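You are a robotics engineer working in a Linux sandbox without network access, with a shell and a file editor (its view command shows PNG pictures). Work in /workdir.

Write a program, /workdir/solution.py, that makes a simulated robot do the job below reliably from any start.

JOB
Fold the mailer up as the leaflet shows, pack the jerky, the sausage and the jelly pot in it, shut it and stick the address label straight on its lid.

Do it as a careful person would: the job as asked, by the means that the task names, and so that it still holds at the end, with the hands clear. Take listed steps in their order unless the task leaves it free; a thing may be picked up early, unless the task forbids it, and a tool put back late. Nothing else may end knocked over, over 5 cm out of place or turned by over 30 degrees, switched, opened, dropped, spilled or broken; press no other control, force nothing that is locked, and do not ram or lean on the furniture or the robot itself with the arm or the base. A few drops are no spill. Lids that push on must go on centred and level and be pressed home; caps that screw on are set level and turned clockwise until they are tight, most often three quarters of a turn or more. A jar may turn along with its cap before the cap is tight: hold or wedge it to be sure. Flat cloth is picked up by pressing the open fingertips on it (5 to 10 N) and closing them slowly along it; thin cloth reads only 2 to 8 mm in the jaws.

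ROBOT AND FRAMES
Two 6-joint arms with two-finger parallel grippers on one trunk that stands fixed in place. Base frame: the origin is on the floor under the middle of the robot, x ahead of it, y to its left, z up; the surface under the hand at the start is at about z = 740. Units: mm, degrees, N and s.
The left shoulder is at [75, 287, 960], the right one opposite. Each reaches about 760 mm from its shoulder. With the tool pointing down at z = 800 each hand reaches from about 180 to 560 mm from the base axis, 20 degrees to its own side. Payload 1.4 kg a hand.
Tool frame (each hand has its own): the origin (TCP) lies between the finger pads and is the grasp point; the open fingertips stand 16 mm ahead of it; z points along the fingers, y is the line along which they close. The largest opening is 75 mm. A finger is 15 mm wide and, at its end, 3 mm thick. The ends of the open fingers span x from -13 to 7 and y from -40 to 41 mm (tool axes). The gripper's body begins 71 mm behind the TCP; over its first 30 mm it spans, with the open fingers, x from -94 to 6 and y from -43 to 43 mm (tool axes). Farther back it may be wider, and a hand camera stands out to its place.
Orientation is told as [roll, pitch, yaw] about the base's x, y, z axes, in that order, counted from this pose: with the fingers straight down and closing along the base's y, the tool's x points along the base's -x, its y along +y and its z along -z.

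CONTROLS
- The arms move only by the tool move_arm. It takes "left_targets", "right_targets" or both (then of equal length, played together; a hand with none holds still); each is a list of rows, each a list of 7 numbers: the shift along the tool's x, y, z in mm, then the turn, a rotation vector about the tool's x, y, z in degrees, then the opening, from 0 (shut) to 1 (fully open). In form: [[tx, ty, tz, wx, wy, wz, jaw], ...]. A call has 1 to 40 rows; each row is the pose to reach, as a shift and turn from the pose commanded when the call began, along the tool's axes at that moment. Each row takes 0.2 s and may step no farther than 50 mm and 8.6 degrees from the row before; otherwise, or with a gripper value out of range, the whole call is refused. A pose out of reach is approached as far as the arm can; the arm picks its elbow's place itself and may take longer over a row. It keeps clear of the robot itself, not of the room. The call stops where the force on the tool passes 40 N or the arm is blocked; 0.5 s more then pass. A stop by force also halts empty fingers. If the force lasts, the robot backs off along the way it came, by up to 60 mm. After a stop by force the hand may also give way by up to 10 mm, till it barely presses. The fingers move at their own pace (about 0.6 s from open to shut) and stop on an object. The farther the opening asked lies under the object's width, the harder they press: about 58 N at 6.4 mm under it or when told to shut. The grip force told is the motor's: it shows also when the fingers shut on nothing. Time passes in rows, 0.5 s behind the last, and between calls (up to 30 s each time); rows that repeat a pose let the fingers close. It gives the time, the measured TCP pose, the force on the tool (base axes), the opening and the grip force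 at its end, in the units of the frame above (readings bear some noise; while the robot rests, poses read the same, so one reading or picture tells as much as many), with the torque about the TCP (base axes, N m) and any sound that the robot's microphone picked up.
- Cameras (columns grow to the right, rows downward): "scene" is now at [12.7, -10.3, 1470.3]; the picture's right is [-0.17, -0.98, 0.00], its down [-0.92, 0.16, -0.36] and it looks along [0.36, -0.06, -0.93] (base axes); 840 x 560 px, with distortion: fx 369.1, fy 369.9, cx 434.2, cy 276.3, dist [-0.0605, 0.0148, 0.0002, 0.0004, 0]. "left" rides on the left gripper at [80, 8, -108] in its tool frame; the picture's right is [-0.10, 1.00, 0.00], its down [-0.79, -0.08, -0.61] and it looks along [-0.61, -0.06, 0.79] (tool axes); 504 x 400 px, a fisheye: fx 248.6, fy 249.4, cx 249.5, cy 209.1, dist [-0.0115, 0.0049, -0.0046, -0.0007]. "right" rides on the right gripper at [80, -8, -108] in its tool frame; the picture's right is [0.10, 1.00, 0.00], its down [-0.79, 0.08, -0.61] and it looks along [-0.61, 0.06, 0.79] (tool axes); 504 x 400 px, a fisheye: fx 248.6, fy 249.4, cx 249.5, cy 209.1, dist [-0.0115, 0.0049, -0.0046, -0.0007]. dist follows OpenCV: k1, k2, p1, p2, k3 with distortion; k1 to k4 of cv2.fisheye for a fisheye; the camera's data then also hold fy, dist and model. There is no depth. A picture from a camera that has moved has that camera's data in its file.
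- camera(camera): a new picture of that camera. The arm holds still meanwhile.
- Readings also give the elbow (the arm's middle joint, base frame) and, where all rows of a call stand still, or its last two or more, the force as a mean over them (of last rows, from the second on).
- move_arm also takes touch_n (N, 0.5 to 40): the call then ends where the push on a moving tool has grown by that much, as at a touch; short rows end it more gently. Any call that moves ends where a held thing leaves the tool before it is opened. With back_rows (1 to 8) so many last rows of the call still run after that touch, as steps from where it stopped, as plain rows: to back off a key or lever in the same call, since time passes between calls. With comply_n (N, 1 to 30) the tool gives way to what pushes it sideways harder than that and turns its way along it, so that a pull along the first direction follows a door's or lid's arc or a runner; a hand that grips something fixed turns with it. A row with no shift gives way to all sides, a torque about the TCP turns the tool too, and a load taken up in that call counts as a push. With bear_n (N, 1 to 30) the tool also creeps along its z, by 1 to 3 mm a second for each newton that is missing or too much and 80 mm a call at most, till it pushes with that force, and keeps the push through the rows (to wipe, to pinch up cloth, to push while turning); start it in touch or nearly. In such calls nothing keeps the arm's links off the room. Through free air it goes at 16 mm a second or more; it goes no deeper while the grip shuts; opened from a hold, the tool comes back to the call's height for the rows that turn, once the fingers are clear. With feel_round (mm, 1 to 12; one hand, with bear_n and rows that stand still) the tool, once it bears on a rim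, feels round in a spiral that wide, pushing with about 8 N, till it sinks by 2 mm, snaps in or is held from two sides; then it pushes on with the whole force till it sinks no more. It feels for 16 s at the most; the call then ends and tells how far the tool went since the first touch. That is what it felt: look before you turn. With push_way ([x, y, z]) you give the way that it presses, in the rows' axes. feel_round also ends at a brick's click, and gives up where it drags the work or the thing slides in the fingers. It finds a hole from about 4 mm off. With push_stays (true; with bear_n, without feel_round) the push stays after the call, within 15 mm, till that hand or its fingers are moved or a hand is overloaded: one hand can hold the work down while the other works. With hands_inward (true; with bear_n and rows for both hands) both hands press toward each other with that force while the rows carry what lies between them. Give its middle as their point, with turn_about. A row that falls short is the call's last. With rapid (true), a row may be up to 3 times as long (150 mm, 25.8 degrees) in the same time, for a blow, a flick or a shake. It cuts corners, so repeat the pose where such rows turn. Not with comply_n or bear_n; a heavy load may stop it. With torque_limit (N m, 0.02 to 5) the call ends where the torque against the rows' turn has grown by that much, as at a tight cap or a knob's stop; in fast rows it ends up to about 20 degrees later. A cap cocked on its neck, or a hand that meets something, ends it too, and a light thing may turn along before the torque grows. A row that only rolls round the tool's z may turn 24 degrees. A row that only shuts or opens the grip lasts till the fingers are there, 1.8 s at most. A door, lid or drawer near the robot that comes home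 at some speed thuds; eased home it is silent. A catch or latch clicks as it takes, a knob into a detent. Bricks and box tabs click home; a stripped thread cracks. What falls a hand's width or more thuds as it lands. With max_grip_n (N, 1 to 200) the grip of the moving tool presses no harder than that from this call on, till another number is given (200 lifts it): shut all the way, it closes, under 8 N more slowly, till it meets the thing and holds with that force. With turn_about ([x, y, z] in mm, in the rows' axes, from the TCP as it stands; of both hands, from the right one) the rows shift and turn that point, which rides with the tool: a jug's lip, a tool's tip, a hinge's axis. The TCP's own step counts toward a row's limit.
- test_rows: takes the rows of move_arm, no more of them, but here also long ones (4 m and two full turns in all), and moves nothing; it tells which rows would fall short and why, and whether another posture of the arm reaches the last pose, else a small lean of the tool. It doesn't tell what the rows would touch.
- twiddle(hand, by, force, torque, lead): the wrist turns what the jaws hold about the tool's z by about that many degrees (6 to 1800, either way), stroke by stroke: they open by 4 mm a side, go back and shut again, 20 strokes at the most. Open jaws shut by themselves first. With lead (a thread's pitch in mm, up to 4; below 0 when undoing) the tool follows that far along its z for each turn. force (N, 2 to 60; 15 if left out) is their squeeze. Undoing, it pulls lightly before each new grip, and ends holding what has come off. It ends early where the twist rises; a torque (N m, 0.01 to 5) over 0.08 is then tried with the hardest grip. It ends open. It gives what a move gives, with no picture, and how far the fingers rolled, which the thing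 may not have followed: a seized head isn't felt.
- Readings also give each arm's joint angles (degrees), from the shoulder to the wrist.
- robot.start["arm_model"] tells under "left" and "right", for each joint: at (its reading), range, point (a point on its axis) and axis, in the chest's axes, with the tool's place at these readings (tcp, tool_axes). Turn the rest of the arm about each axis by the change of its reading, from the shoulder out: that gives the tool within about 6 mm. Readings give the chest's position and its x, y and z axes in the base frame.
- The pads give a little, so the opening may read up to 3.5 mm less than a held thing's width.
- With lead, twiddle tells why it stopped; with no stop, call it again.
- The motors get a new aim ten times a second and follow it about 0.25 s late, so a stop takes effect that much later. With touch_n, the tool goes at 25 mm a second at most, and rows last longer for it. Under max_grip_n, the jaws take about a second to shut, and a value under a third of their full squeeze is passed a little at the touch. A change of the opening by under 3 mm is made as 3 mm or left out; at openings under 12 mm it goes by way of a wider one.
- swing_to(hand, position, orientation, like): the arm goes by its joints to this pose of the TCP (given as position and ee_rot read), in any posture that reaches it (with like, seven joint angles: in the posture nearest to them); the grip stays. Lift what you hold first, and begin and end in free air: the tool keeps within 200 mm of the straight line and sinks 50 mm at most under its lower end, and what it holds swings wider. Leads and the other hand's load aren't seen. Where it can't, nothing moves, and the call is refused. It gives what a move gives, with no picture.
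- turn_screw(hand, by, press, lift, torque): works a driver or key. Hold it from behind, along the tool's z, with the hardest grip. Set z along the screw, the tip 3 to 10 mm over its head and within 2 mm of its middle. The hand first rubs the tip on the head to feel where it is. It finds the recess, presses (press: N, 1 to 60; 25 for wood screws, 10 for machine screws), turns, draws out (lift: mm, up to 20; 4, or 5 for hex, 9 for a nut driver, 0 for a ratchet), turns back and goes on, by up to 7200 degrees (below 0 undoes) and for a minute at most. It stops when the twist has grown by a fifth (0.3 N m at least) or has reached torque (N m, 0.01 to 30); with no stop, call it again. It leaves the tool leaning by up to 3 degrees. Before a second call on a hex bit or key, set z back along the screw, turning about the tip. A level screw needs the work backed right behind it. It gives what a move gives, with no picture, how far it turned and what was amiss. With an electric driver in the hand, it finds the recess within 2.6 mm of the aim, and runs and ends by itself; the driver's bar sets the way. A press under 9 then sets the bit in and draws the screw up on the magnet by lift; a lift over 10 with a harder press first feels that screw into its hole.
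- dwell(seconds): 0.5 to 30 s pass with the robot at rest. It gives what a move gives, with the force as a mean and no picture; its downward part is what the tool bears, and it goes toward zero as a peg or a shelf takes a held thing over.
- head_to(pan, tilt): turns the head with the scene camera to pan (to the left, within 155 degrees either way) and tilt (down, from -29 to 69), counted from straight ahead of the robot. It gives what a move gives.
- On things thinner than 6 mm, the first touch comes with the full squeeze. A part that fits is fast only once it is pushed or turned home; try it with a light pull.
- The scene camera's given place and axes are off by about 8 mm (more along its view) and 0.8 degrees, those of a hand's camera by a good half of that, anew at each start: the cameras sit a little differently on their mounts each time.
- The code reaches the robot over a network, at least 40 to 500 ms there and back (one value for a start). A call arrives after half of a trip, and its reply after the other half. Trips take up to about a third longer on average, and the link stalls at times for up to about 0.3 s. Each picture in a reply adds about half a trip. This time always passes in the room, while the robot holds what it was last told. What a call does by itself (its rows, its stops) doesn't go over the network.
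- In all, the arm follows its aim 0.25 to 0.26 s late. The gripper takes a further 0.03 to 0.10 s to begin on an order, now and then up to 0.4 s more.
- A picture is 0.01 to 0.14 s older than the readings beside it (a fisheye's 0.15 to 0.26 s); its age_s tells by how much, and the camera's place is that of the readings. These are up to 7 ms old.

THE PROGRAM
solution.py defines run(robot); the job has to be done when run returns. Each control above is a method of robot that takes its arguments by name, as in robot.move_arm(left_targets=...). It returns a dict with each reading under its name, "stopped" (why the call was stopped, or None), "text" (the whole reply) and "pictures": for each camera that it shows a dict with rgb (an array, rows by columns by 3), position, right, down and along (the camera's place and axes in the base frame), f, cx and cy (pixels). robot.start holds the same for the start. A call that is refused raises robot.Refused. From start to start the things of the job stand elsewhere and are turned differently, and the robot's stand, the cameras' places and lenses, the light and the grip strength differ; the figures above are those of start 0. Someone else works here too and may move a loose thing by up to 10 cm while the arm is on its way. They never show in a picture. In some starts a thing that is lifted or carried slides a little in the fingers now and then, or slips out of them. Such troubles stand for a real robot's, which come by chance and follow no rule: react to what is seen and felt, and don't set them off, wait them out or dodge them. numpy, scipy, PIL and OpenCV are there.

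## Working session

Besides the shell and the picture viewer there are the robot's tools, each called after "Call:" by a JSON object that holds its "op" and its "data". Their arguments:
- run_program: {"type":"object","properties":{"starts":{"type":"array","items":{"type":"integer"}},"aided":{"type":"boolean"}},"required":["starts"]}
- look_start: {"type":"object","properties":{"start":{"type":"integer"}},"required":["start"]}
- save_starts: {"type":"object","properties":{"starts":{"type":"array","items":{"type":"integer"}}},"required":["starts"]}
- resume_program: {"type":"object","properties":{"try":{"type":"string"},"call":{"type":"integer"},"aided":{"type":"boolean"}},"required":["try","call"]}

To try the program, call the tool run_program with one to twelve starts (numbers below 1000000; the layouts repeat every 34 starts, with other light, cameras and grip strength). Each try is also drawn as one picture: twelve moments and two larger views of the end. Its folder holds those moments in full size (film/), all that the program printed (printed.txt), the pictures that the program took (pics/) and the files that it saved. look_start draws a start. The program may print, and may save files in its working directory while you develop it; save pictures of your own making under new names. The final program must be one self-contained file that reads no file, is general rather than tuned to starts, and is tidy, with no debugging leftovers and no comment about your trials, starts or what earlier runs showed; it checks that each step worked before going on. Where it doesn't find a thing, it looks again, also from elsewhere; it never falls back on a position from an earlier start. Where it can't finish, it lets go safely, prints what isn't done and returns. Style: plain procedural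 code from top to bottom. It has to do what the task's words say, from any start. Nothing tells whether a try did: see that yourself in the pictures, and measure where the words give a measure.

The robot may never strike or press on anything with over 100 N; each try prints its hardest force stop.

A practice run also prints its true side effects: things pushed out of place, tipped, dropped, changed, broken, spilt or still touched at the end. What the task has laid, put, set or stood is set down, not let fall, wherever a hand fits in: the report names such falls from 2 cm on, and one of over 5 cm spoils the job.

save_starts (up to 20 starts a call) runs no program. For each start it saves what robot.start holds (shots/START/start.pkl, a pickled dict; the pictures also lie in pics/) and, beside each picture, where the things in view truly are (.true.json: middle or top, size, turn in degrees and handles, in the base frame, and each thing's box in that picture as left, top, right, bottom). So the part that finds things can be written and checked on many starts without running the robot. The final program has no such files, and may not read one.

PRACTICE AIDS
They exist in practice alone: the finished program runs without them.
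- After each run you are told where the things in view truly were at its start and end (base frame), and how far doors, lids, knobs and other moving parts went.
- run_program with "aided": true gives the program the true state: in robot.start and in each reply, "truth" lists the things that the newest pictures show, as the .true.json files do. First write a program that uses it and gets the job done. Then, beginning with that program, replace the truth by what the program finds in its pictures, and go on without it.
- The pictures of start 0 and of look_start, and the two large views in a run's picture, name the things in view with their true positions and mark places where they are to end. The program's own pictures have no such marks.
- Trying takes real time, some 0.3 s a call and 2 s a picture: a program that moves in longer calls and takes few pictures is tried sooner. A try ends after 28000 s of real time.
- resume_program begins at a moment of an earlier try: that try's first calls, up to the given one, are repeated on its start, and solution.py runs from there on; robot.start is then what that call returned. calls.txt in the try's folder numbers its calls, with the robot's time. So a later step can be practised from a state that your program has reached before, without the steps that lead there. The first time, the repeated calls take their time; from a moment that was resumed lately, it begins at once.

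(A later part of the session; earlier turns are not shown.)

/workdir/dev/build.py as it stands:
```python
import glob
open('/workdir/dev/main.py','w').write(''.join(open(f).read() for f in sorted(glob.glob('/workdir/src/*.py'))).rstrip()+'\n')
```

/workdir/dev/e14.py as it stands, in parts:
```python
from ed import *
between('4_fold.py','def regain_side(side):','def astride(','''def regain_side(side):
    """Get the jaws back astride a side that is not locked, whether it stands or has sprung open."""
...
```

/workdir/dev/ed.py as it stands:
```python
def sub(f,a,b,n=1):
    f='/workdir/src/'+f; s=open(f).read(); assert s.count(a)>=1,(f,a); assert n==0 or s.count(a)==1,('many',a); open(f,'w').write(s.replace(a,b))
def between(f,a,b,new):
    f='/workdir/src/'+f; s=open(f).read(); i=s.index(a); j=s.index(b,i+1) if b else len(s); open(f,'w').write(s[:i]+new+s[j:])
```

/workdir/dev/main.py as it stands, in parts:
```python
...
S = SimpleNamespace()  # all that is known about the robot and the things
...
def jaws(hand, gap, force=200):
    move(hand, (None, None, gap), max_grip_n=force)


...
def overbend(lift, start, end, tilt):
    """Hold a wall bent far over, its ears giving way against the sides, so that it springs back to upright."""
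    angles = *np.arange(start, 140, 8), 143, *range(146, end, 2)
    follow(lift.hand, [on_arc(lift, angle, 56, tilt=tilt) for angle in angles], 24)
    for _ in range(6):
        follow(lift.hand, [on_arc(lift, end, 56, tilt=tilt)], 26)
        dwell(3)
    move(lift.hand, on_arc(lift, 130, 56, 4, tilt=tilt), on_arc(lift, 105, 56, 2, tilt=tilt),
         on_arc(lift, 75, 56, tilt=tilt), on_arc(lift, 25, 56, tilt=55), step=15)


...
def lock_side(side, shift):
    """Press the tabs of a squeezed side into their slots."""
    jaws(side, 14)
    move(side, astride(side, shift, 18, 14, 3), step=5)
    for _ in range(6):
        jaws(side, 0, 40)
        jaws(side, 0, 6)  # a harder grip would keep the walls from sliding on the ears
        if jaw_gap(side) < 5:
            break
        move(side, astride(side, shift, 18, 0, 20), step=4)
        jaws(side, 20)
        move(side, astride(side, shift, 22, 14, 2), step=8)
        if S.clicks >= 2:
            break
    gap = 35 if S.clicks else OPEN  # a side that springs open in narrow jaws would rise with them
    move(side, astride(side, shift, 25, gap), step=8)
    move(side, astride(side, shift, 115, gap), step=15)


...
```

```bash
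cd /workdir/dev; cat > e15.py <<'E'
from ed import *
sub('4_fold.py','''    """Press the tabs of a squeezed side into their slots."""''','''    """Press the tabs of a squeezed side into their slots, and once more to seat them."""''')
sub('4_fold.py','''    for _ in range(6):
        jaws(side, 0, 40)
''','''    for _ in range(7):
        clicked = S.clicks >= 2
        jaws(side, 0, 40)
''')
sub('4_fold.py','''        if S.clicks >= 2:
            break
    gap = 35''','''        if clicked:
            break
    gap = 35''')
E
python e15.py; python build.py; cp main.py final_v3.py; cp main.py ../solution.py; python -c "import ast;ast.parse(open('/workdir/solution.py').read())"
```

```text
(no output)
```

Call:
{"op": "run_program", "data": {"starts": [138,142,144,145,146,147,153,154,156,158,160,167]}}

```text
start 138: the program ran to its end; ended at 1516 s after 751 calls; force stops 0; side effects: none; picture: runs/123_start138/film.png
truly, at the start (base frame, mm): mailer middle [318.0, -42.0, 741.0], turned -124.0 degrees; jerky middle [579.0, 72.0, 750.0], turned -138.0 degrees; mailer inside top [321.0, -44.0, 743.0], turned -124.0 degrees; sausage middle [290.0, 355.0, 758.0], turned 121.0 degrees; jelly pot middle [540.0, 296.0, 759.0], turned 165.0 degrees; address label middle [388.0, -403.0, 815.0], turned -105.0 degrees; mailer right outer wall middle [243.0, -155.0, 741.0], turned to 0.0 degrees (shut 90.0, open 0.0); mailer right back ear middle [327.0, -199.0, 741.0], turned to 0.0 degrees (shut 90.0, open 0.0); mailer back wall middle [398.0, -95.0, 741.0], turned to -0.0 degrees (shut 90.0, open 0.0); mailer right wall top middle [222.0, -187.0, 741.0], turned to 0.0 degrees (shut 90.0, open 0.0); mailer left front ear middle [308.0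, 114.0, 741.0], turned to -0.0 degrees (shut 90.0, open 0.0); mailer right inner wall middle [201.0, -218.0, 741.0], turned to 0.0 degrees (shut 90.0, open 0.0); mailer right front ear middle [169.0, -94.0, 741.0], turned to -0.0 degrees (shut 90.0, open 0.0); mailer front wall middle [238.0, 11.0, 741.0], turned to 0.0 degrees (shut 90.0, open 0.0); mailer left outer wall middle [393.0, 71.0, 741.0], turned to 0.0 degrees (shut 90.0, open 0.0); mailer left wall top middle [414.0, 102.0, 741.0], turned to 0.0 degrees (shut 90.0, open 0.0)
truly, at the end (base frame, mm): address label middle [474.0, -58.0, 810.0], turned -87.0 degrees; label feeder middle [428.0, -413.0, 777.0], turned -105.0 degrees; mailer right wall top middle [477.0, -131.0, 810.0], turned to 93.6 degrees (shut 90.0, open 0.0); mailer right outer wall middle [477.0, -134.0, 776.0], turned to 89.6 degrees (shut 90.0, open 0.0); mailer right inner wall middle [477.0, -127.0, 776.0], turned to 85.8 degrees (shut 90.0, open 0.0); mailer left wall top middle [468.0, 64.0, 810.0], turned to 94.6 degrees (shut 90.0, open 0.0); mailer left outer wall middle [468.0, 68.0, 776.0], turned to 89.6 degrees (shut 90.0, open 0.0); mailer left inner wall middle [469.0, 60.0, 776.0], turned to 84.7 degrees (shut 90.0, open 0.0); mailer front wall middle [411.0, -36.0, 776.0], turned to 89.5 degrees (shut 90.0, open 0.0); mailer lid middle [473.0, -33.0, 808.0], turned to 91.5 degrees (shut 90.0, open 0.0); mailer back wall middle [534.0, -31.0, 776.0], turned to 90.7 degrees (shut 90.0, open 0.0)
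truly, parts that move: mailer right outer wall turns from 90 (shut) to 0 (open) degrees: 0 at the start, 0 to 90.3 on the way, 89.6 at the end; mailer right back ear turns from 90 (shut) to 0 (open) degrees: 0 at the start, -45 to 148 on the way, 89.5 at the end; mailer back wall turns from 90 (shut) to 0 (open) degrees: -0 at the start, -0 to 151.2 on the way, 90.7 at the end; mailer right wall top turns from 90 (shut) to 0 (open) degrees: 0 at the start, 0 to 98.7 on the way, 93.6 at the end; mailer left front ear turns from 90 (shut) to 0 (open) degrees: -0 at the start, -27.6 to 151.3 on the way, 89.5 at the end; mailer right inner wall turns from 90 (shut) to 0 (open) degrees: 0 at the start, 0 to 109.9 on the way, 85.8 at the end; mailer right front ear turns from 90 (shut) to 0 (open) degrees: -0 at the start, -27.6 to 150.2 on the way, 89.5 at the end; mailer front wall turns from 90 (shut) to 0 (open) degrees: 0 at the start, 0 to 146.3 on the way, 89.5 at the end
The mailer is folded, packed, shut and labelled.

start 142: the program ran to its end; ended at 1439 s after 794 calls; force stops 0; side effects: none; picture: runs/123_start142/film.png
truly, at the start (base frame, mm): mailer middle [382.0, -46.0, 741.0], turned -109.0 degrees; jerky middle [618.0, 131.0, 750.0], turned -161.0 degrees; mailer inside top [386.0, -47.0, 743.0], turned -109.0 degrees; sausage middle [450.0, 289.0, 758.0], turned 162.0 degrees; jelly pot middle [629.0, 286.0, 759.0], turned -56.0 degrees; address label middle [522.0, -374.0, 815.0], turned -120.0 degrees; mailer right inner wall middle [312.0, -245.0, 741.0], turned to 0.0 degrees (shut 90.0, open 0.0); mailer right wall top middle [324.0, -209.0, 741.0], turned to 0.0 degrees (shut 90.0, open 0.0); label feeder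 middle [557.0, -395.0, 777.0], turned -120.0 degrees; mailer right outer wall middle [337.0, -174.0, 741.0], turned to 0.0 degrees (shut 90.0, open 0.0); mailer right back ear middle [430.0, -195.0, 741.0], turned to 0.0 degrees (shut 90.0, open 0.0); mailer right front ear middle [251.0, -132.0, 741.0], turned to -0.0 degrees (shut 90.0, open 0.0); mailer right lid wing middle [524.0, -218.0, 741.0], turned to 0.0 degrees (shut 90.0, open 0.0)
truly, at the end (base frame, mm): address label middle [467.0, -51.0, 810.0], turned -88.0 degrees; label feeder middle [557.0, -395.0, 777.0], turned -120.0 degrees; mailer right wall top middle [469.0, -123.0, 810.0], turned to 93.6 degrees (shut 90.0, open 0.0); mailer right outer wall middle [470.0, -127.0, 776.0], turned to 89.6 degrees (shut 90.0, open 0.0); mailer right inner wall middle [469.0, -120.0, 776.0], turned to 85.8 degrees (shut 90.0, open 0.0); mailer left wall top middle [461.0, 72.0, 810.0], turned to 94.3 degrees (shut 90.0, open 0.0); mailer left outer wall middle [461.0, 75.0, 776.0], turned to 89.6 degrees (shut 90.0, open 0.0); mailer left inner wall middle [462.0, 68.0, 776.0], turned to 85.1 degrees (shut 90.0, open 0.0); mailer front wall middle [404.0, -28.0, 776.0], turned to 89.4 degrees (shut 90.0, open 0.0); mailer lid middle [466.0, -26.0, 808.0], turned to 91.5 degrees (shut 90.0, open 0.0); mailer back wall middle [526.0, -23.0, 776.0], turned to 90.7 degrees (shut 90.0, open 0.0)
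truly, parts that move: mailer right inner wall turns from 90 (shut) to 0 (open) degrees: 0 at the start, 0 to 112.1 on the way, 85.8 at the end; mailer right wall top turns from 90 (shut) to 0 (open) degrees: 0 at the start, 0 to 99.3 on the way, 93.6 at the end; mailer right outer wall turns from 90 (shut) to 0 (open) degrees: 0 at the start, 0 to 90.3 on the way, 89.6 at the end; mailer right back ear turns from 90 (shut) to 0 (open) degrees: 0 at the start, -28.5 to 150 on the way, 89.5 at the end; mailer right front ear turns from 90 (shut) to 0 (open) degrees: -0 at the start, -27.9 to 149.1 on the way, 89.5 at the end; mailer right lid wing turns from 90 (shut) to 0 (open) degrees: 0 at the start, 0 to 117.2 on the way, 89.1 at the end; mailer back wall turns from 90 (shut) to 0 (open) degrees: -0 at the start, -0 to 147.3 on the way, 90.7 at the end; mailer lid turns from 90 (shut) to 0 (open) degrees: -0 at the start, -58.2 to 91.5 on the way, 91.5 at the end
The mailer is folded, packed, shut and labelled.

start 144: the program ran to its end; ended at 1379 s after 777 calls; force stops 0; side effects: none; picture: runs/123_start144/film.png
truly, at the start (base frame, mm): mailer middle [440.0, -96.0, 741.0], turned 133.0 degrees; jerky middle [559.0, 327.0, 750.0], turned 175.0 degrees; mailer inside top [437.0, -98.0, 743.0], turned 133.0 degrees; sausage middle [376.0, 201.0, 758.0], turned 22.0 degrees; jelly pot middle [389.0, 345.0, 759.0], turned -177.0 degrees; address label middle [395.0, -451.0, 815.0], turned -61.0 degrees; mailer back wall middle [369.0, -161.0, 741.0], turned to -0.0 degrees (shut 90.0, open 0.0); mailer lid middle [300.0, -225.0, 741.0], turned to -0.0 degrees (shut 90.0, open 0.0); mailer left back ear middle [455.0,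 -252.0, 741.0], turned to 0.0 degrees (shut 90.0, open 0.0); mailer right back ear middle [285.0, -68.0, 741.0], turned to 0.0 degrees (shut 90.0, open 0.0); mailer left lid wing middle [377.0, -310.0, 741.0], turned to 0.0 degrees (shut 90.0, open 0.0); mailer right lid wing middle [221.0, -140.0, 741.0], turned to 0.0 degrees (shut 90.0, open 0.0); mailer tuck flap middle [233.0, -286.0, 741.0], turned to -0.0 degrees (shut 90.0, open 0.0); mailer left outer wall middle [531.0, -195.0, 741.0], turned to 0.0 degrees (shut 90.0, open 0.0); mailer right outer wall middle [348.0, 4.0, 741.0], turned to 0.0 degrees (shut 90.0, open 0.0); mailer left wall top middle [557.0, -223.0, 741.0], turned to 0.0 degrees (shut 90.0, open 0.0)
truly, at the end (base frame, mm): address label middle [473.0, -53.0, 810.0], turned -87.0 degrees; label feeder middle [431.0, -431.0, 777.0], turned -61.0 degrees; mailer right wall top middle [479.0, -127.0, 810.0], turned to 93.6 degrees (shut 90.0, open 0.0); mailer right outer wall middle [479.0, -130.0, 776.0], turned to 89.6 degrees (shut 90.0, open 0.0); mailer right inner wall middle [478.0, -123.0, 776.0], turned to 85.8 degrees (shut 90.0, open 0.0); mailer left wall top middle [469.0, 69.0, 810.0], turned to 94.5 degrees (shut 90.0, open 0.0); mailer left outer wall middle [469.0, 72.0, 776.0], turned to 89.6 degrees (shut 90.0, open 0.0); mailer left inner wall middle [469.0, 65.0, 776.0], turned to 84.9 degrees (shut 90.0, open 0.0); mailer front wall middle [412.0, -32.0, 776.0], turned to 89.6 degrees (shut 90.0, open 0.0); mailer lid middle [474.0, -29.0, 808.0], turned to 91.5 degrees (shut 90.0, open 0.0); mailer back wall middle [535.0, -26.0, 776.0], turned to 90.7 degrees (shut 90.0, open 0.0)
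truly, parts that move: mailer back wall turns from 90 (shut) to 0 (open) degrees: -0 at the start, -0 to 148.8 on the way, 90.7 at the end; mailer lid turns from 90 (shut) to 0 (open) degrees: -0 at the start, -60.6 to 91.5 on the way, 91.5 at the end; mailer left back ear turns from 90 (shut) to 0 (open) degrees: 0 at the start, -35.7 to 146.5 on the way, 89.5 at the end; mailer right back ear turns from 90 (shut) to 0 (open) degrees: 0 at the start, -35.7 to 153.8 on the way, 89.5 at the end; mailer left lid wing turns from 90 (shut) to 0 (open) degrees: 0 at the start, 0 to 116.8 on the way, 89.1 at the end; mailer right lid wing turns from 90 (shut) to 0 (open) degrees: 0 at the start, 0 to 117.3 on the way, 89.1 at the end; mailer tuck flap turns from 90 (shut) to 0 (open) degrees: -0 at the start, -1.4 to 123.1 on the way, 88.1 at the end; mailer left outer wall turns from 90 (shut) to 0 (open) degrees: 0 at the start, 0 to 90.4 on the way, 89.6 at the end
The mailer is folded, packed, shut and labelled.

start 145: the program ran to its end; ended at 1347 s after 750 calls; force stops 0; side effects: none; picture: runs/123_start145/film.png
truly, at the start (base frame, mm): mailer middle [517.0, 17.0, 741.0], turned 119.0 degrees; jerky middle [211.0, 412.0, 750.0], turned 91.0 degrees; mailer inside top [514.0, 15.0, 743.0], turned 119.0 degrees; sausage middle [387.0, 369.0, 758.0], turned -44.0 degrees; jelly pot middle [311.0, 542.0, 759.0], turned -69.0 degrees; address label middle [492.0, -268.0, 815.0], turned -111.0 degrees; mailer right inner wall middle [413.0, 200.0, 741.0], turned to 0.0 degrees (shut 90.0, open 0.0); mailer right wall top middle [432.0, 168.0, 741.0], turned to 0.0 degrees (shut 90.0, open 0.0); mailer right outer wall middle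 [450.0, 135.0, 741.0], turned to 0.0 degrees (shut 90.0, open 0.0); label feeder middle [530.0, -282.0, 777.0], turned -111.0 degrees; mailer right front ear middle [538.0, 172.0, 741.0], turned to -0.0 degrees (shut 90.0, open 0.0); mailer left lid wing middle [408.0, -178.0, 741.0], turned to 0.0 degrees (shut 90.0, open 0.0); mailer right back ear middle [373.0, 79.0, 741.0], turned to 0.0 degrees (shut 90.0, open 0.0); mailer tuck flap middle [272.0, -122.0, 741.0], turned to -0.0 degrees (shut 90.0, open 0.0); mailer right lid wing middle [294.0, 23.0, 741.0], turned to 0.0 degrees (shut 90.0, open 0.0); mailer lid middle [351.0, -77.0, 741.0], turned to -0.0 degrees (shut 90.0, open 0.0)
truly, at the end (base frame, mm): address label middle [485.0, 22.0, 810.0], turned -88.0 degrees; label feeder middle [530.0, -282.0, 777.0], turned -111.0 degrees; mailer left wall top middle [476.0, 146.0, 810.0], turned to 94.7 degrees (shut 90.0, open 0.0); mailer left outer wall middle [476.0, 149.0, 776.0], turned to 89.6 degrees (shut 90.0, open 0.0); mailer left inner wall middle [476.0, 142.0, 776.0], turned to 84.7 degrees (shut 90.0, open 0.0); mailer lid middle [481.0, 48.0, 808.0], turned to 91.5 degrees (shut 90.0, open 0.0); mailer right wall top middle [484.0, -49.0, 810.0], turned to 93.6 degrees (shut 90.0, open 0.0); mailer front wall middle [418.0, 46.0, 776.0], turned to 89.5 degrees (shut 90.0, open 0.0); mailer right outer wall middle [484.0, -53.0, 776.0], turned to 89.6 degrees (shut 90.0, open 0.0); mailer right inner wall middle [484.0, -45.0, 776.0], turned to 85.8 degrees (shut 90.0, open 0.0); mailer back wall middle [541.0, 51.0, 776.0], turned to 90.7 degrees (shut 90.0, open 0.0); leaflet middle [769.0, 306.0, 873.0], turned -82.0 degrees
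truly, parts that move: mailer right inner wall turns from 90 (shut) to 0 (open) degrees: 0 at the start, 0 to 113.3 on the way, 85.8 at the end; mailer right wall top turns from 90 (shut) to 0 (open) degrees: 0 at the start, 0 to 98.7 on the way, 93.6 at the end; mailer right outer wall turns from 90 (shut) to 0 (open) degrees: 0 at the start, 0 to 90.4 on the way, 89.6 at the end; mailer right front ear turns from 90 (shut) to 0 (open) degrees: -0 at the start, -18.5 to 149.4 on the way, 89.5 at the end; mailer left lid wing turns from 90 (shut) to 0 (open) degrees: 0 at the start, -0.1 to 117.8 on the way, 89.1 at the end; mailer right back ear turns from 90 (shut) to 0 (open) degrees: 0 at the start, -41.4 to 154.5 on the way, 89.5 at the end; mailer tuck flap turns from 90 (shut) to 0 (open) degrees: -0 at the start, -1.4 to 121.9 on the way, 88.5 at the end; mailer right lid wing turns from 90 (shut) to 0 (open) degrees: 0 at the start, -1.1 to 115.5 on the way, 89.1 at the end
The mailer is folded, packed, shut and labelled.

start 146: the program ran to its end; ended at 1402 s after 761 calls; force stops 0; side effects: none; picture: runs/123_start146/film.png
truly, at the start (base frame, mm): mailer middle [465.0, -59.0, 741.0], turned 79.0 degrees; jerky middle [505.0, 297.0, 750.0], turned -42.0 degrees; mailer inside top [461.0, -58.0, 743.0], turned 79.0 degrees; sausage middle [306.0, 380.0, 758.0], turned 85.0 degrees; jelly pot middle [280.0, 260.0, 759.0], turned 180.0 degrees; address label middle [252.0, -314.0, 815.0], turned -54.0 degrees; mailer right lid wing middle [301.0, 92.0, 741.0], turned to 0.0 degrees (shut 90.0, open 0.0); mailer right back ear middle [397.0, 82.0, 741.0], turned to 0.0 degrees (shut 90.0, open 0.0); mailer right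 inner wall middle [507.0, 147.0, 741.0], turned to 0.0 degrees (shut 90.0, open 0.0); mailer right wall top middle [499.0, 111.0, 741.0], turned to 0.0 degrees (shut 90.0, open 0.0); label feeder middle [285.0, -290.0, 777.0], turned -54.0 degrees; mailer right outer wall middle [492.0, 74.0, 741.0], turned to 0.0 degrees (shut 90.0, open 0.0); mailer lid middle [278.0, -21.0, 741.0], turned to -0.0 degrees (shut 90.0, open 0.0); mailer left inner wall middle [423.0, -266.0, 741.0], turned to 0.0 degrees (shut 90.0, open 0.0); mailer back wall middle [371.0, -40.0, 741.0], turned to -0.0 degrees (shut 90.0, open 0.0); mailer tuck flap middle [189.0, -3.0, 741.0], turned to -0.0 degrees (shut 90.0, open 0.0)
truly, at the end (base frame, mm): address label middle [477.0, 30.0, 810.0], turned -86.0 degrees; label feeder middle [285.0, -290.0, 777.0], turned -54.0 degrees; mailer left wall top middle [471.0, 149.0, 810.0], turned to 94.6 degrees (shut 90.0, open 0.0); mailer left outer wall middle [471.0, 153.0, 776.0], turned to 89.6 degrees (shut 90.0, open 0.0); mailer left inner wall middle [471.0, 145.0, 776.0], turned to 84.8 degrees (shut 90.0, open 0.0); mailer lid middle [477.0, 52.0, 808.0], turned to 91.5 degrees (shut 90.0, open 0.0); mailer front wall middle [414.0, 49.0, 776.0], turned to 89.6 degrees (shut 90.0, open 0.0); mailer right wall top middle [481.0, -46.0, 810.0], turned to 92.9 degrees (shut 90.0, open 0.0); mailer right outer wall middle [481.0, -49.0, 776.0], turned to 89.6 degrees (shut 90.0, open 0.0); mailer right inner wall middle [481.0, -42.0, 776.0], turned to 86.5 degrees (shut 90.0, open 0.0); mailer back wall middle [537.0, 55.0, 776.0], turned to 90.7 degrees (shut 90.0, open 0.0)
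truly, parts that move: mailer right lid wing turns from 90 (shut) to 0 (open) degrees: 0 at the start, -0.5 to 116.9 on the way, 89.1 at the end; mailer right back ear turns from 90 (shut) to 0 (open) degrees: 0 at the start, -30.5 to 149.9 on the way, 89.5 at the end; mailer right inner wall turns from 90 (shut) to 0 (open) degrees: 0 at the start, 0 to 110.3 on the way, 86.5 at the end; mailer right wall top turns from 90 (shut) to 0 (open) degrees: 0 at the start, 0 to 98.9 on the way, 92.9 at the end; mailer right outer wall turns from 90 (shut) to 0 (open) degrees: 0 at the start, 0 to 90.4 on the way, 89.6 at the end; mailer lid turns from 90 (shut) to 0 (open) degrees: -0 at the start, -61.2 to 91.5 on the way, 91.5 at the end; mailer left inner wall turns from 90 (shut) to 0 (open) degrees: 0 at the start, 0 to 103.1 on the way, 84.8 at the end; mailer back wall turns from 90 (shut) to 0 (open) degrees: -0 at the start, -0 to 147.7 on the way, 90.7 at the end
The mailer is folded, packed, shut and labelled.

start 147: the program ran to its end; ended at 1423 s after 744 calls; force stops 0; side effects: none; picture: runs/123_start147/film.png
truly, at the start (base frame, mm): mailer middle [518.0, -60.0, 741.0], turned 37.0 degrees; jerky middle [409.0, 426.0, 750.0], turned -104.0 degrees; mailer inside top [516.0, -57.0, 743.0], turned 37.0 degrees; sausage middle [464.0, 536.0, 758.0], turned -4.0 degrees; jelly pot middle [386.0, 315.0, 759.0], turned -142.0 degrees; address label middle [455.0, -350.0, 815.0], turned -112.0 degrees; mailer tuck flap middle [350.0, 166.0, 741.0], turned to -0.0 degrees (shut 90.0, open 0.0); label feeder middle [493.0, -366.0, 777.0], turned -112.0 degrees; mailer lid middle [404.0, 93.0, 741.0], turned to -0.0 degrees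 (shut 90.0, open 0.0); mailer left inner wall middle [349.0, -186.0, 741.0], turned to 0.0 degrees (shut 90.0, open 0.0); mailer right lid wing middle [497.0, 162.0, 741.0], turned to 0.0 degrees (shut 90.0, open 0.0); mailer left lid wing middle [312.0, 24.0, 741.0], turned to 0.0 degrees (shut 90.0, open 0.0); mailer left wall top middle [379.0, -163.0, 741.0], turned to 0.0 degrees (shut 90.0, open 0.0); mailer left front ear middle [474.0, -211.0, 741.0], turned to -0.0 degrees (shut 90.0, open 0.0); mailer left outer wall middle [409.0, -141.0, 741.0], turned to 0.0 degrees (shut 90.0, open 0.0); mailer back wall middle [461.0, 17.0, 741.0], turned to -0.0 degrees (shut 90.0, open 0.0)
truly, at the end (base frame, mm): address label middle [464.0, -54.0, 810.0], turned -87.0 degrees; label feeder middle [493.0, -366.0, 777.0], turned -112.0 degrees; mailer right wall top middle [469.0, -126.0, 810.0], turned to 93.1 degrees (shut 90.0, open 0.0); mailer right outer wall middle [469.0, -129.0, 776.0], turned to 89.6 degrees (shut 90.0, open 0.0); mailer right inner wall middle [469.0, -122.0, 776.0], turned to 86.3 degrees (shut 90.0, open 0.0); mailer left wall top middle [459.0, 69.0, 810.0], turned to 94.7 degrees (shut 90.0, open 0.0); mailer left outer wall middle [459.0, 72.0, 776.0], turned to 89.6 degrees (shut 90.0, open 0.0); mailer left inner wall middle [460.0, 65.0, 776.0], turned to 84.7 degrees (shut 90.0, open 0.0); mailer front wall middle [402.0, -31.0, 776.0], turned to 89.5 degrees (shut 90.0, open 0.0); mailer tuck flap middle [405.0, -31.0, 775.0], turned to 88.2 degrees (shut 90.0, open 0.0); mailer lid middle [465.0, -28.0, 808.0], turned to 91.4 degrees (shut 90.0, open 0.0); mailer back wall middle [525.0, -25.0, 776.0], turned to 90.8 degrees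 (shut 90.0, open 0.0)
truly, parts that move: mailer tuck flap turns from 90 (shut) to 0 (open) degrees: -0 at the start, -1.4 to 120 on the way, 88.2 at the end; mailer lid turns from 90 (shut) to 0 (open) degrees: -0 at the start, -62.1 to 91.5 on the way, 91.4 at the end; mailer left inner wall turns from 90 (shut) to 0 (open) degrees: 0 at the start, 0 to 102.6 on the way, 84.7 at the end; mailer right lid wing turns from 90 (shut) to 0 (open) degrees: 0 at the start, 0 to 117.5 on the way, 89.1 at the end; mailer left lid wing turns from 90 (shut) to 0 (open) degrees: 0 at the start, 0 to 115.8 on the way, 89.1 at the end; mailer left wall top turns from 90 (shut) to 0 (open) degrees: 0 at the start, 0 to 99.4 on the way, 94.7 at the end; mailer left front ear turns from 90 (shut) to 0 (open) degrees: -0 at the start, -19.9 to 151.9 on the way, 89.5 at the end; mailer left outer wall turns from 90 (shut) to 0 (open) degrees: 0 at the start, 0 to 90.4 on the way, 89.6 at the end
The mailer is folded, packed, shut and labelled.

start 153: the program ran to its end; ended at 1339 s after 746 calls; force stops 0; side effects: none; picture: runs/123_start153/film.png
truly, at the start (base frame, mm): mailer middle [416.0, -15.0, 741.0], turned -80.0 degrees; jerky middle [565.0, 290.0, 750.0], turned 145.0 degrees; mailer inside top [420.0, -14.0, 743.0], turned -80.0 degrees; sausage middle [371.0, 314.0, 758.0], turned -15.0 degrees; jelly pot middle [398.0, 399.0, 759.0], turned -57.0 degrees; address label middle [595.0, -261.0, 815.0], turned -126.0 degrees; mailer right front ear middle [343.0, -154.0, 741.0], turned to -0.0 degrees (shut 90.0, open 0.0); mailer front wall middle [322.0, -31.0, 741.0], turned to 0.0 degrees (shut 90.0, open 0.0); mailer right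 outer wall middle [439.0, -148.0, 741.0], turned to 0.0 degrees (shut 90.0, open 0.0); mailer right wall top middle [445.0, -186.0, 741.0], turned to 0.0 degrees (shut 90.0, open 0.0); mailer right inner wall middle [451.0, -222.0, 741.0], turned to 0.0 degrees (shut 90.0, open 0.0); mailer left front ear middle [302.0, 93.0, 741.0], turned to -0.0 degrees (shut 90.0, open 0.0); mailer left inner wall middle [381.0, 193.0, 741.0], turned to 0.0 degrees (shut 90.0, open 0.0); mailer right back ear middle [530.0, -122.0, 741.0], turned to 0.0 degrees (shut 90.0, open 0.0); mailer back wall middle [511.0, 1.0, 741.0], turned to -0.0 degrees (shut 90.0, open 0.0); mailer left wall top middle [387.0, 156.0, 741.0], turned to 0.0 degrees (shut 90.0, open 0.0)
truly, at the end (base frame, mm): address label middle [479.0, -17.0, 810.0], turned -87.0 degrees; mailer left wall top middle [472.0, 105.0, 810.0], turned to 93.9 degrees (shut 90.0, open 0.0); mailer right wall top middle [480.0, -91.0, 810.0], turned to 94.5 degrees (shut 90.0, open 0.0); mailer left outer wall middle [472.0, 108.0, 776.0], turned to 89.6 degrees (shut 90.0, open 0.0); mailer left inner wall middle [472.0, 101.0, 776.0], turned to 85.5 degrees (shut 90.0, open 0.0); label feeder middle [629.0, -285.0, 777.0], turned -126.0 degrees; mailer right outer wall middle [480.0, -94.0, 776.0], turned to 89.6 degrees (shut 90.0, open 0.0); mailer right inner wall middle [480.0, -87.0, 776.0], turned to 84.9 degrees (shut 90.0, open 0.0); mailer lid middle [477.0, 7.0, 808.0], turned to 91.5 degrees (shut 90.0, open 0.0); mailer front wall middle [414.0, 5.0, 776.0], turned to 89.4 degrees (shut 90.0, open 0.0); mailer tuck flap middle [417.0, 5.0, 775.0], turned to 88.1 degrees (shut 90.0, open 0.0); mailer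 back wall middle [537.0, 10.0, 776.0], turned to 90.7 degrees (shut 90.0, open 0.0)
truly, parts that move: mailer right front ear turns from 90 (shut) to 0 (open) degrees: -0 at the start, -25.9 to 150.1 on the way, 89.6 at the end; mailer front wall turns from 90 (shut) to 0 (open) degrees: 0 at the start, 0 to 145.8 on the way, 89.4 at the end; mailer right outer wall turns from 90 (shut) to 0 (open) degrees: 0 at the start, 0 to 90.4 on the way, 89.6 at the end; mailer right wall top turns from 90 (shut) to 0 (open) degrees: 0 at the start, -0.1 to 99.2 on the way, 94.5 at the end; mailer right inner wall turns from 90 (shut) to 0 (open) degrees: 0 at the start, 0 to 105.6 on the way, 84.9 at the end; mailer left front ear turns from 90 (shut) to 0 (open) degrees: -0 at the start, -25.9 to 155.3 on the way, 89.5 at the end; mailer left inner wall turns from 90 (shut) to 0 (open) degrees: 0 at the start, -0.2 to 104.2 on the way, 85.5 at the end; mailer right back ear turns from 90 (shut) to 0 (open) degrees: 0 at the start, -51.2 to 157.1 on the way, 89.5 at the end
The mailer is folded, packed, shut and labelled.

start 154: the program ran to its end; ended at 1603 s after 767 calls; force stops 0; side effects: none; picture: runs/123_start154/film.png
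truly, at the start (base frame, mm): mailer middle [280.0, -127.0, 741.0], turned -92.0 degrees; jerky middle [521.0, 199.0, 750.0], turned -171.0 degrees; mailer inside top [284.0, -127.0, 743.0], turned -92.0 degrees; sausage middle [359.0, 225.0, 758.0], turned -67.0 degrees; jelly pot middle [469.0, 82.0, 759.0], turned 134.0 degrees; address label middle [381.0, -471.0, 815.0], turned -127.0 degrees; mailer right outer wall middle [276.0, -262.0, 741.0], turned to 0.0 degrees (shut 90.0, open 0.0); mailer right back ear middle [371.0, -255.0, 741.0], turned to 0.0 degrees (shut 90.0, open 0.0); mailer right wall top middle [274.0, -300.0, 741.0], turned to 0.0 degrees (shut 90.0, open 0.0); mailer back wall middle [376.0, -130.0, 741.0], turned to -0.0 degrees (shut 90.0, open 0.0); mailer right inner wall middle [273.0, -337.0, 741.0], turned to 0.0 degrees (shut 90.0, open 0.0); mailer right front ear middle [181.0, -249.0, 741.0], turned to -0.0 degrees (shut 90.0, open 0.0); mailer right lid wing middle [467.0, -248.0, 741.0], turned to 0.0 degrees (shut 90.0, open 0.0); mailer front wall middle [185.0, -124.0, 741.0], turned to 0.0 degrees (shut 90.0, open 0.0); mailer lid middle [471.0, -133.0, 741.0], turned to -0.0 degrees (shut 90.0, open 0.0); mailer left back ear middle [379.0, -5.0, 741.0], turned to 0.0 degrees (shut 90.0, open 0.0)
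truly, at the end (base frame, mm): address label middle [468.0, -63.0, 810.0], turned -87.0 degrees; label feeder middle [413.0, -495.0, 777.0], turned -128.0 degrees; mailer right wall top middle [471.0, -136.0, 810.0], turned to 93.1 degrees (shut 90.0, open 0.0); mailer right outer wall middle [471.0, -140.0, 776.0], turned to 89.6 degrees (shut 90.0, open 0.0); mailer right inner wall middle [471.0, -132.0, 776.0], turned to 86.3 degrees (shut 90.0, open 0.0); mailer left wall top middle [462.0, 59.0, 810.0], turned to 94.6 degrees (shut 90.0, open 0.0); mailer left outer wall middle [462.0, 62.0, 776.0], turned to 89.6 degrees (shut 90.0, open 0.0); mailer left inner wall middle [462.0, 55.0, 776.0], turned to 84.7 degrees (shut 90.0, open 0.0); mailer front wall middle [405.0, -41.0, 776.0], turned to 89.6 degrees (shut 90.0, open 0.0); mailer lid middle [467.0, -39.0, 808.0], turned to 91.5 degrees (shut 90.0, open 0.0); mailer back wall middle [527.0, -36.0, 776.0], turned to 90.7 degrees (shut 90.0, open 0.0)
truly, parts that move: mailer right outer wall turns from 90 (shut) to 0 (open) degrees: 0 at the start, 0 to 90.3 on the way, 89.6 at the end; mailer right back ear turns from 90 (shut) to 0 (open) degrees: 0 at the start, -36.7 to 144.3 on the way, 89.5 at the end; mailer right wall top turns from 90 (shut) to 0 (open) degrees: 0 at the start, 0 to 99.1 on the way, 93.1 at the end; mailer back wall turns from 90 (shut) to 0 (open) degrees: -0 at the start, -0 to 149.1 on the way, 90.7 at the end; mailer right inner wall turns from 90 (shut) to 0 (open) degrees: 0 at the start, 0 to 111.9 on the way, 86.3 at the end; mailer right front ear turns from 90 (shut) to 0 (open) degrees: -0 at the start, -24.5 to 151.8 on the way, 89.5 at the end; mailer right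 lid wing turns from 90 (shut) to 0 (open) degrees: 0 at the start, 0 to 116.3 on the way, 89.1 at the end; mailer front wall turns from 90 (shut) to 0 (open) degrees: 0 at the start, 0 to 145.3 on the way, 89.6 at the end
The mailer is folded, packed, shut and labelled.

start 156: the program ran to its end; ended at 1440 s after 780 calls; force stops 0; side effects: none; picture: runs/123_start156/film.png
truly, at the start (base frame, mm): mailer middle [467.0, -81.0, 741.0], turned -116.0 degrees; jerky middle [577.0, 229.0, 750.0], turned 36.0 degrees; mailer inside top [471.0, -82.0, 743.0], turned -116.0 degrees; sausage middle [326.0, 347.0, 758.0], turned 85.0 degrees; jelly pot middle [466.0, 384.0, 759.0], turned -172.0 degrees; address label middle [520.0, -409.0, 815.0], turned -85.0 degrees; mailer right front ear middle [327.0, -152.0, 741.0], turned to -0.0 degrees (shut 90.0, open 0.0); mailer front wall middle [381.0, -39.0, 741.0], turned to 0.0 degrees (shut 90.0, open 0.0); mailer right outer wall middle [408.0, -203.0, 741.0], turned to 0.0 degrees (shut 90.0, open 0.0); mailer right wall top middle [392.0, -237.0, 741.0], turned to 0.0 degrees (shut 90.0, open 0.0); mailer right inner wall middle [376.0, -270.0, 741.0], turned to 0.0 degrees (shut 90.0, open 0.0); mailer left front ear middle [436.0, 73.0, 741.0], turned to -0.0 degrees (shut 90.0, open 0.0); mailer right back ear middle [498.0, -234.0, 741.0], turned to 0.0 degrees (shut 90.0, open 0.0); mailer back wall middle [554.0, -122.0, 741.0], turned to -0.0 degrees (shut 90.0, open 0.0); mailer left outer wall middle [526.0, 41.0, 741.0], turned to 0.0 degrees (shut 90.0, open 0.0); mailer left wall top middle [542.0, 76.0, 741.0], turned to 0.0 degrees (shut 90.0, open 0.0)
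truly, at the end (base frame, mm): address label middle [468.0, -43.0, 810.0], turned -87.0 degrees; label feeder middle [561.0, -405.0, 777.0], turned -85.0 degrees; mailer right wall top middle [473.0, -116.0, 810.0], turned to 93.6 degrees (shut 90.0, open 0.0); mailer right outer wall middle [473.0, -120.0, 776.0], turned to 89.6 degrees (shut 90.0, open 0.0); mailer right inner wall middle [473.0, -113.0, 776.0], turned to 85.8 degrees (shut 90.0, open 0.0); mailer left wall top middle [463.0, 79.0, 810.0], turned to 92.7 degrees (shut 90.0, open 0.0); mailer left outer wall middle [463.0, 82.0, 776.0], turned to 89.6 degrees (shut 90.0, open 0.0); mailer left inner wall middle [463.0, 75.0, 776.0], turned to 86.7 degrees (shut 90.0, open 0.0); mailer front wall middle [406.0, -22.0, 776.0], turned to 89.5 degrees (shut 90.0, open 0.0); mailer lid middle [469.0, -19.0, 808.0], turned to 91.4 degrees (shut 90.0, open 0.0); mailer back wall middle [529.0, -16.0, 776.0], turned to 90.8 degrees (shut 90.0, open 0.0)
truly, parts that move: mailer right front ear turns from 90 (shut) to 0 (open) degrees: -0 at the start, -25.7 to 154 on the way, 89.5 at the end; mailer front wall turns from 90 (shut) to 0 (open) degrees: 0 at the start, 0 to 145.7 on the way, 89.5 at the end; mailer right outer wall turns from 90 (shut) to 0 (open) degrees: 0 at the start, 0 to 90 on the way, 89.6 at the end; mailer right wall top turns from 90 (shut) to 0 (open) degrees: 0 at the start, -0.1 to 98.8 on the way, 93.6 at the end; mailer right inner wall turns from 90 (shut) to 0 (open) degrees: 0 at the start, 0 to 109.7 on the way, 85.8 at the end; mailer left front ear turns from 90 (shut) to 0 (open) degrees: -0 at the start, -25.7 to 156.1 on the way, 89.5 at the end; mailer right back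 ear turns from 90 (shut) to 0 (open) degrees: 0 at the start, -47.4 to 146.3 on the way, 89.5 at the end; mailer back wall turns from 90 (shut) to 0 (open) degrees: -0 at the start, -0 to 151.8 on the way, 90.8 at the end
The mailer is folded, packed, shut and labelled.

start 158: the program ran to its end; ended at 1489 s after 815 calls; force stops 0; side effects: none; picture: runs/123_start158/film.png
truly, at the start (base frame, mm): mailer middle [369.0, -66.0, 741.0], turned -97.0 degrees; jerky middle [688.0, 123.0, 750.0], turned 118.0 degrees; mailer inside top [373.0, -67.0, 743.0], turned -97.0 degrees; sausage middle [394.0, 423.0, 758.0], turned -101.0 degrees; jelly pot middle [535.0, 221.0, 759.0], turned 132.0 degrees; address label middle [440.0, -423.0, 815.0], turned -92.0 degrees; mailer right front ear middle [260.0, -180.0, 741.0], turned to -0.0 degrees (shut 90.0, open 0.0); mailer front wall middle [274.0, -55.0, 741.0], turned to 0.0 degrees (shut 90.0, open 0.0); mailer left inner wall middle [394.0, 143.0, 741.0], turned to 0.0 degrees (shut 90.0, open 0.0); mailer right outer wall middle [353.0, -201.0, 741.0], turned to 0.0 degrees (shut 90.0, open 0.0); mailer left wall top middle [389.0, 106.0, 741.0], turned to 0.0 degrees (shut 90.0, open 0.0); mailer right wall top middle [349.0, -239.0, 741.0], turned to 0.0 degrees (shut 90.0, open 0.0); mailer left outer wall middle [385.0, 68.0, 741.0], turned to 0.0 degrees (shut 90.0, open 0.0); mailer left front ear middle [290.0, 69.0, 741.0], turned to -0.0 degrees (shut 90.0, open 0.0); mailer right inner wall middle [344.0, -276.0, 741.0], turned to 0.0 degrees (shut 90.0, open 0.0); mailer right back ear middle [448.0, -202.0, 741.0], turned to 0.0 degrees (shut 90.0, open 0.0)
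truly, at the end (base frame, mm): address label middle [462.0, -47.0, 810.0], turned -88.0 degrees; label feeder middle [481.0, -424.0, 777.0], turned -92.0 degrees; mailer right wall top middle [471.0, -121.0, 810.0], turned to 92.8 degrees (shut 90.0, open 0.0); mailer right outer wall middle [471.0, -124.0, 776.0], turned to 89.6 degrees (shut 90.0, open 0.0); mailer right inner wall middle [470.0, -117.0, 776.0], turned to 86.6 degrees (shut 90.0, open 0.0); mailer left wall top middle [463.0, 74.0, 810.0], turned to 94.6 degrees (shut 90.0, open 0.0); mailer left outer wall middle [463.0, 78.0, 776.0], turned to 89.6 degrees (shut 90.0, open 0.0); mailer left inner wall middle [464.0, 71.0, 776.0], turned to 84.8 degrees (shut 90.0, open 0.0); mailer front wall middle [405.0, -26.0, 776.0], turned to 89.5 degrees (shut 90.0, open 0.0); mailer lid middle [468.0, -23.0, 808.0], turned to 91.5 degrees (shut 90.0, open 0.0)
truly, parts that move: mailer right front ear turns from 90 (shut) to 0 (open) degrees: -0 at the start, -22.9 to 155.1 on the way, 89.5 at the end; mailer front wall turns from 90 (shut) to 0 (open) degrees: 0 at the start, 0 to 144.7 on the way, 89.5 at the end; mailer left inner wall turns from 90 (shut) to 0 (open) degrees: 0 at the start, 0 to 103.8 on the way, 84.8 at the end; mailer right outer wall turns from 90 (shut) to 0 (open) degrees: 0 at the start, 0 to 90.3 on the way, 89.6 at the end; mailer left wall top turns from 90 (shut) to 0 (open) degrees: 0 at the start, 0 to 99.3 on the way, 94.6 at the end; mailer right wall top turns from 90 (shut) to 0 (open) degrees: 0 at the start, 0 to 98.7 on the way, 92.8 at the end; mailer left outer wall turns from 90 (shut) to 0 (open) degrees: 0 at the start, 0 to 90.3 on the way, 89.6 at the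 end; mailer left front ear turns from 90 (shut) to 0 (open) degrees: -0 at the start, -22.9 to 155.5 on the way, 89.5 at the end
The mailer is folded, packed, shut and labelled.

start 160: the program ran to its end; ended at 1341 s after 751 calls; force stops 0; side effects: none; picture: runs/123_start160/film.png
truly, at the start (base frame, mm): mailer middle [381.0, -169.0, 741.0], turned -79.0 degrees; jerky middle [488.0, 208.0, 750.0], turned 167.0 degrees; mailer inside top [385.0, -168.0, 743.0], turned -79.0 degrees; sausage middle [339.0, 181.0, 758.0], turned 168.0 degrees; jelly pot middle [477.0, 85.0, 759.0], turned -150.0 degrees; address label middle [319.0, -485.0, 815.0], turned -86.0 degrees; mailer front wall middle [287.0, -187.0, 741.0], turned to 0.0 degrees (shut 90.0, open 0.0); mailer right front ear middle [311.0, -309.0, 742.0], turned to -0.0 degrees (shut 90.0, open 0.0); mailer left inner wall middle [343.0, 38.0, 741.0], turned to 0.0 degrees (shut 90.0, open 0.0); mailer left wall top middle [350.0, 1.0, 741.0], turned to 0.0 degrees (shut 90.0, open 0.0); mailer right outer wall middle [406.0, -302.0, 741.0], turned to -0.0 degrees (shut 90.0, open 0.0); mailer left front ear middle [265.0, -63.0, 741.0], turned to -0.0 degrees (shut 90.0, open 0.0); mailer left outer wall middle [357.0, -36.0, 741.0], turned to -0.0 degrees (shut 90.0, open 0.0); mailer right wall top middle [413.0, -339.0, 741.0], turned to 0.0 degrees (shut 90.0, open 0.0); mailer right inner wall middle [420.0, -376.0, 741.0], turned to 0.0 degrees (shut 90.0, open 0.0); mailer back wall middle [476.0, -151.0, 741.0], turned to 0.0 degrees (shut 90.0, open 0.0)
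truly, at the end (base frame, mm): address label middle [471.0, -43.0, 810.0], turned -87.0 degrees; label feeder middle [360.0, -482.0, 777.0], turned -86.0 degrees; mailer right wall top middle [475.0, -117.0, 810.0], turned to 93.2 degrees (shut 90.0, open 0.0); mailer right outer wall middle [475.0, -121.0, 776.0], turned to 89.6 degrees (shut 90.0, open 0.0); mailer right inner wall middle [475.0, -114.0, 776.0], turned to 86.2 degrees (shut 90.0, open 0.0); mailer left wall top middle [467.0, 78.0, 810.0], turned to 93.7 degrees (shut 90.0, open 0.0); mailer left outer wall middle [467.0, 81.0, 776.0], turned to 89.6 degrees (shut 90.0, open 0.0); mailer left inner wall middle [467.0, 74.0, 776.0], turned to 85.7 degrees (shut 90.0, open 0.0); mailer front wall middle [409.0, -22.0, 776.0], turned to 89.6 degrees (shut 90.0, open 0.0); mailer lid middle [472.0, -20.0, 808.0], turned to 91.5 degrees (shut 90.0, open 0.0); mailer back wall middle [532.0, -17.0, 776.0], turned to 90.7 degrees (shut 90.0, open 0.0)
truly, parts that move: mailer front wall turns from 90 (shut) to 0 (open) degrees: 0 at the start, 0 to 143 on the way, 89.6 at the end; mailer right front ear turns from 90 (shut) to 0 (open) degrees: -0 at the start, -18.4 to 151.6 on the way, 89.5 at the end; mailer left inner wall turns from 90 (shut) to 0 (open) degrees: 0 at the start, 0 to 109.8 on the way, 85.7 at the end; mailer left wall top turns from 90 (shut) to 0 (open) degrees: 0 at the start, 0 to 99.1 on the way, 93.7 at the end; mailer right outer wall turns from 90 (shut) to 0 (open) degrees: -0 at the start, -0 to 90.3 on the way, 89.6 at the end; mailer left front ear turns from 90 (shut) to 0 (open) degrees: -0 at the start, -18.4 to 153 on the way, 89.6 at the end; mailer left outer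 wall turns from 90 (shut) to 0 (open) degrees: -0 at the start, -0 to 90.4 on the way, 89.6 at the end; mailer right wall top turns from 90 (shut) to 0 (open) degrees: 0 at the start, 0 to 99 on the way, 93.2 at the end
The mailer is folded, packed, shut and labelled.

start 167: the program ran to its end; ended at 1618 s after 816 calls; force stops 0; side effects: none; picture: runs/123_start167/film.png
truly, at the start (base frame, mm): mailer middle [457.0, 99.0, 741.0], turned -110.0 degrees; jerky middle [498.0, 506.0, 750.0], turned 81.0 degrees; mailer inside top [461.0, 98.0, 743.0], turned -110.0 degrees; sausage middle [473.0, 377.0, 758.0], turned 160.0 degrees; jelly pot middle [412.0, 509.0, 759.0], turned -9.0 degrees; address label middle [421.0, -286.0, 815.0], turned -117.0 degrees; label feeder middle [457.0, -304.0, 777.0], turned -117.0 degrees; mailer right inner wall middle [387.0, -99.0, 741.0], turned to 0.0 degrees (shut 90.0, open 0.0); mailer right wall top middle [399.0, -64.0, 741.0], turned to 0.0 degrees (shut 90.0, open 0.0); mailer right outer wall middle [412.0, -28.0, 741.0], turned to 0.0 degrees (shut 90.0, open 0.0); mailer right back ear middle [505.0, -50.0, 741.0], turned to 0.0 degrees (shut 90.0, open 0.0); mailer right front ear middle [326.0, 13.0, 741.0], turned to -0.0 degrees (shut 90.0, open 0.0)
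truly, at the end (base frame, mm): address label middle [472.0, 3.0, 810.0], turned -85.0 degrees; label feeder middle [457.0, -304.0, 777.0], turned -117.0 degrees; mailer left wall top middle [463.0, 126.0, 810.0], turned to 93.0 degrees (shut 90.0, open 0.0); mailer left outer wall middle [463.0, 129.0, 776.0], turned to 89.6 degrees (shut 90.0, open 0.0); mailer left lid wing middle [465.0, 118.0, 782.0], turned to 89.1 degrees (shut 90.0, open 0.0); mailer left inner wall middle [464.0, 122.0, 776.0], turned to 86.4 degrees (shut 90.0, open 0.0); mailer right wall top middle [478.0, -69.0, 810.0], turned to 93.4 degrees (shut 90.0, open 0.0); mailer right outer wall middle [478.0, -72.0, 776.0], turned to 89.6 degrees (shut 90.0, open 0.0); mailer right inner wall middle [477.0, -65.0, 776.0], turned to 86.0 degrees (shut 90.0, open 0.0); mailer lid middle [471.0, 29.0, 808.0], turned to 91.5 degrees (shut 90.0, open 0.0); mailer front wall middle [409.0, 24.0, 776.0], turned to 89.5 degrees (shut 90.0, open 0.0); mailer back wall middle [531.0, 33.0, 776.0], turned to 90.7 degrees (shut 90.0, open 0.0)
truly, parts that move: mailer right inner wall turns from 90 (shut) to 0 (open) degrees: 0 at the start, 0 to 110.3 on the way, 86 at the end; mailer right wall top turns from 90 (shut) to 0 (open) degrees: 0 at the start, 0 to 94.9 on the way, 93.4 at the end; mailer right outer wall turns from 90 (shut) to 0 (open) degrees: 0 at the start, 0 to 90.4 on the way, 89.6 at the end; mailer right back ear turns from 90 (shut) to 0 (open) degrees: 0 at the start, -33.8 to 156 on the way, 89.5 at the end; mailer right front ear turns from 90 (shut) to 0 (open) degrees: -0 at the start, -22 to 149 on the way, 89.5 at the end; mailer left front ear turns from 90 (shut) to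 0 (open) degrees: -0 at the start, -22 to 152.3 on the way, 89.5 at the end; mailer left inner wall turns from 90 (shut) to 0 (open) degrees: 0 at the start, 0 to 106.8 on the way, 86.4 at the end; mailer left wall top turns from 90 (shut) to 0 (open) degrees: 0 at the start, -0.1 to 99.2 on the way, 93 at the end
The mailer is folded, packed, shut and labelled.
```

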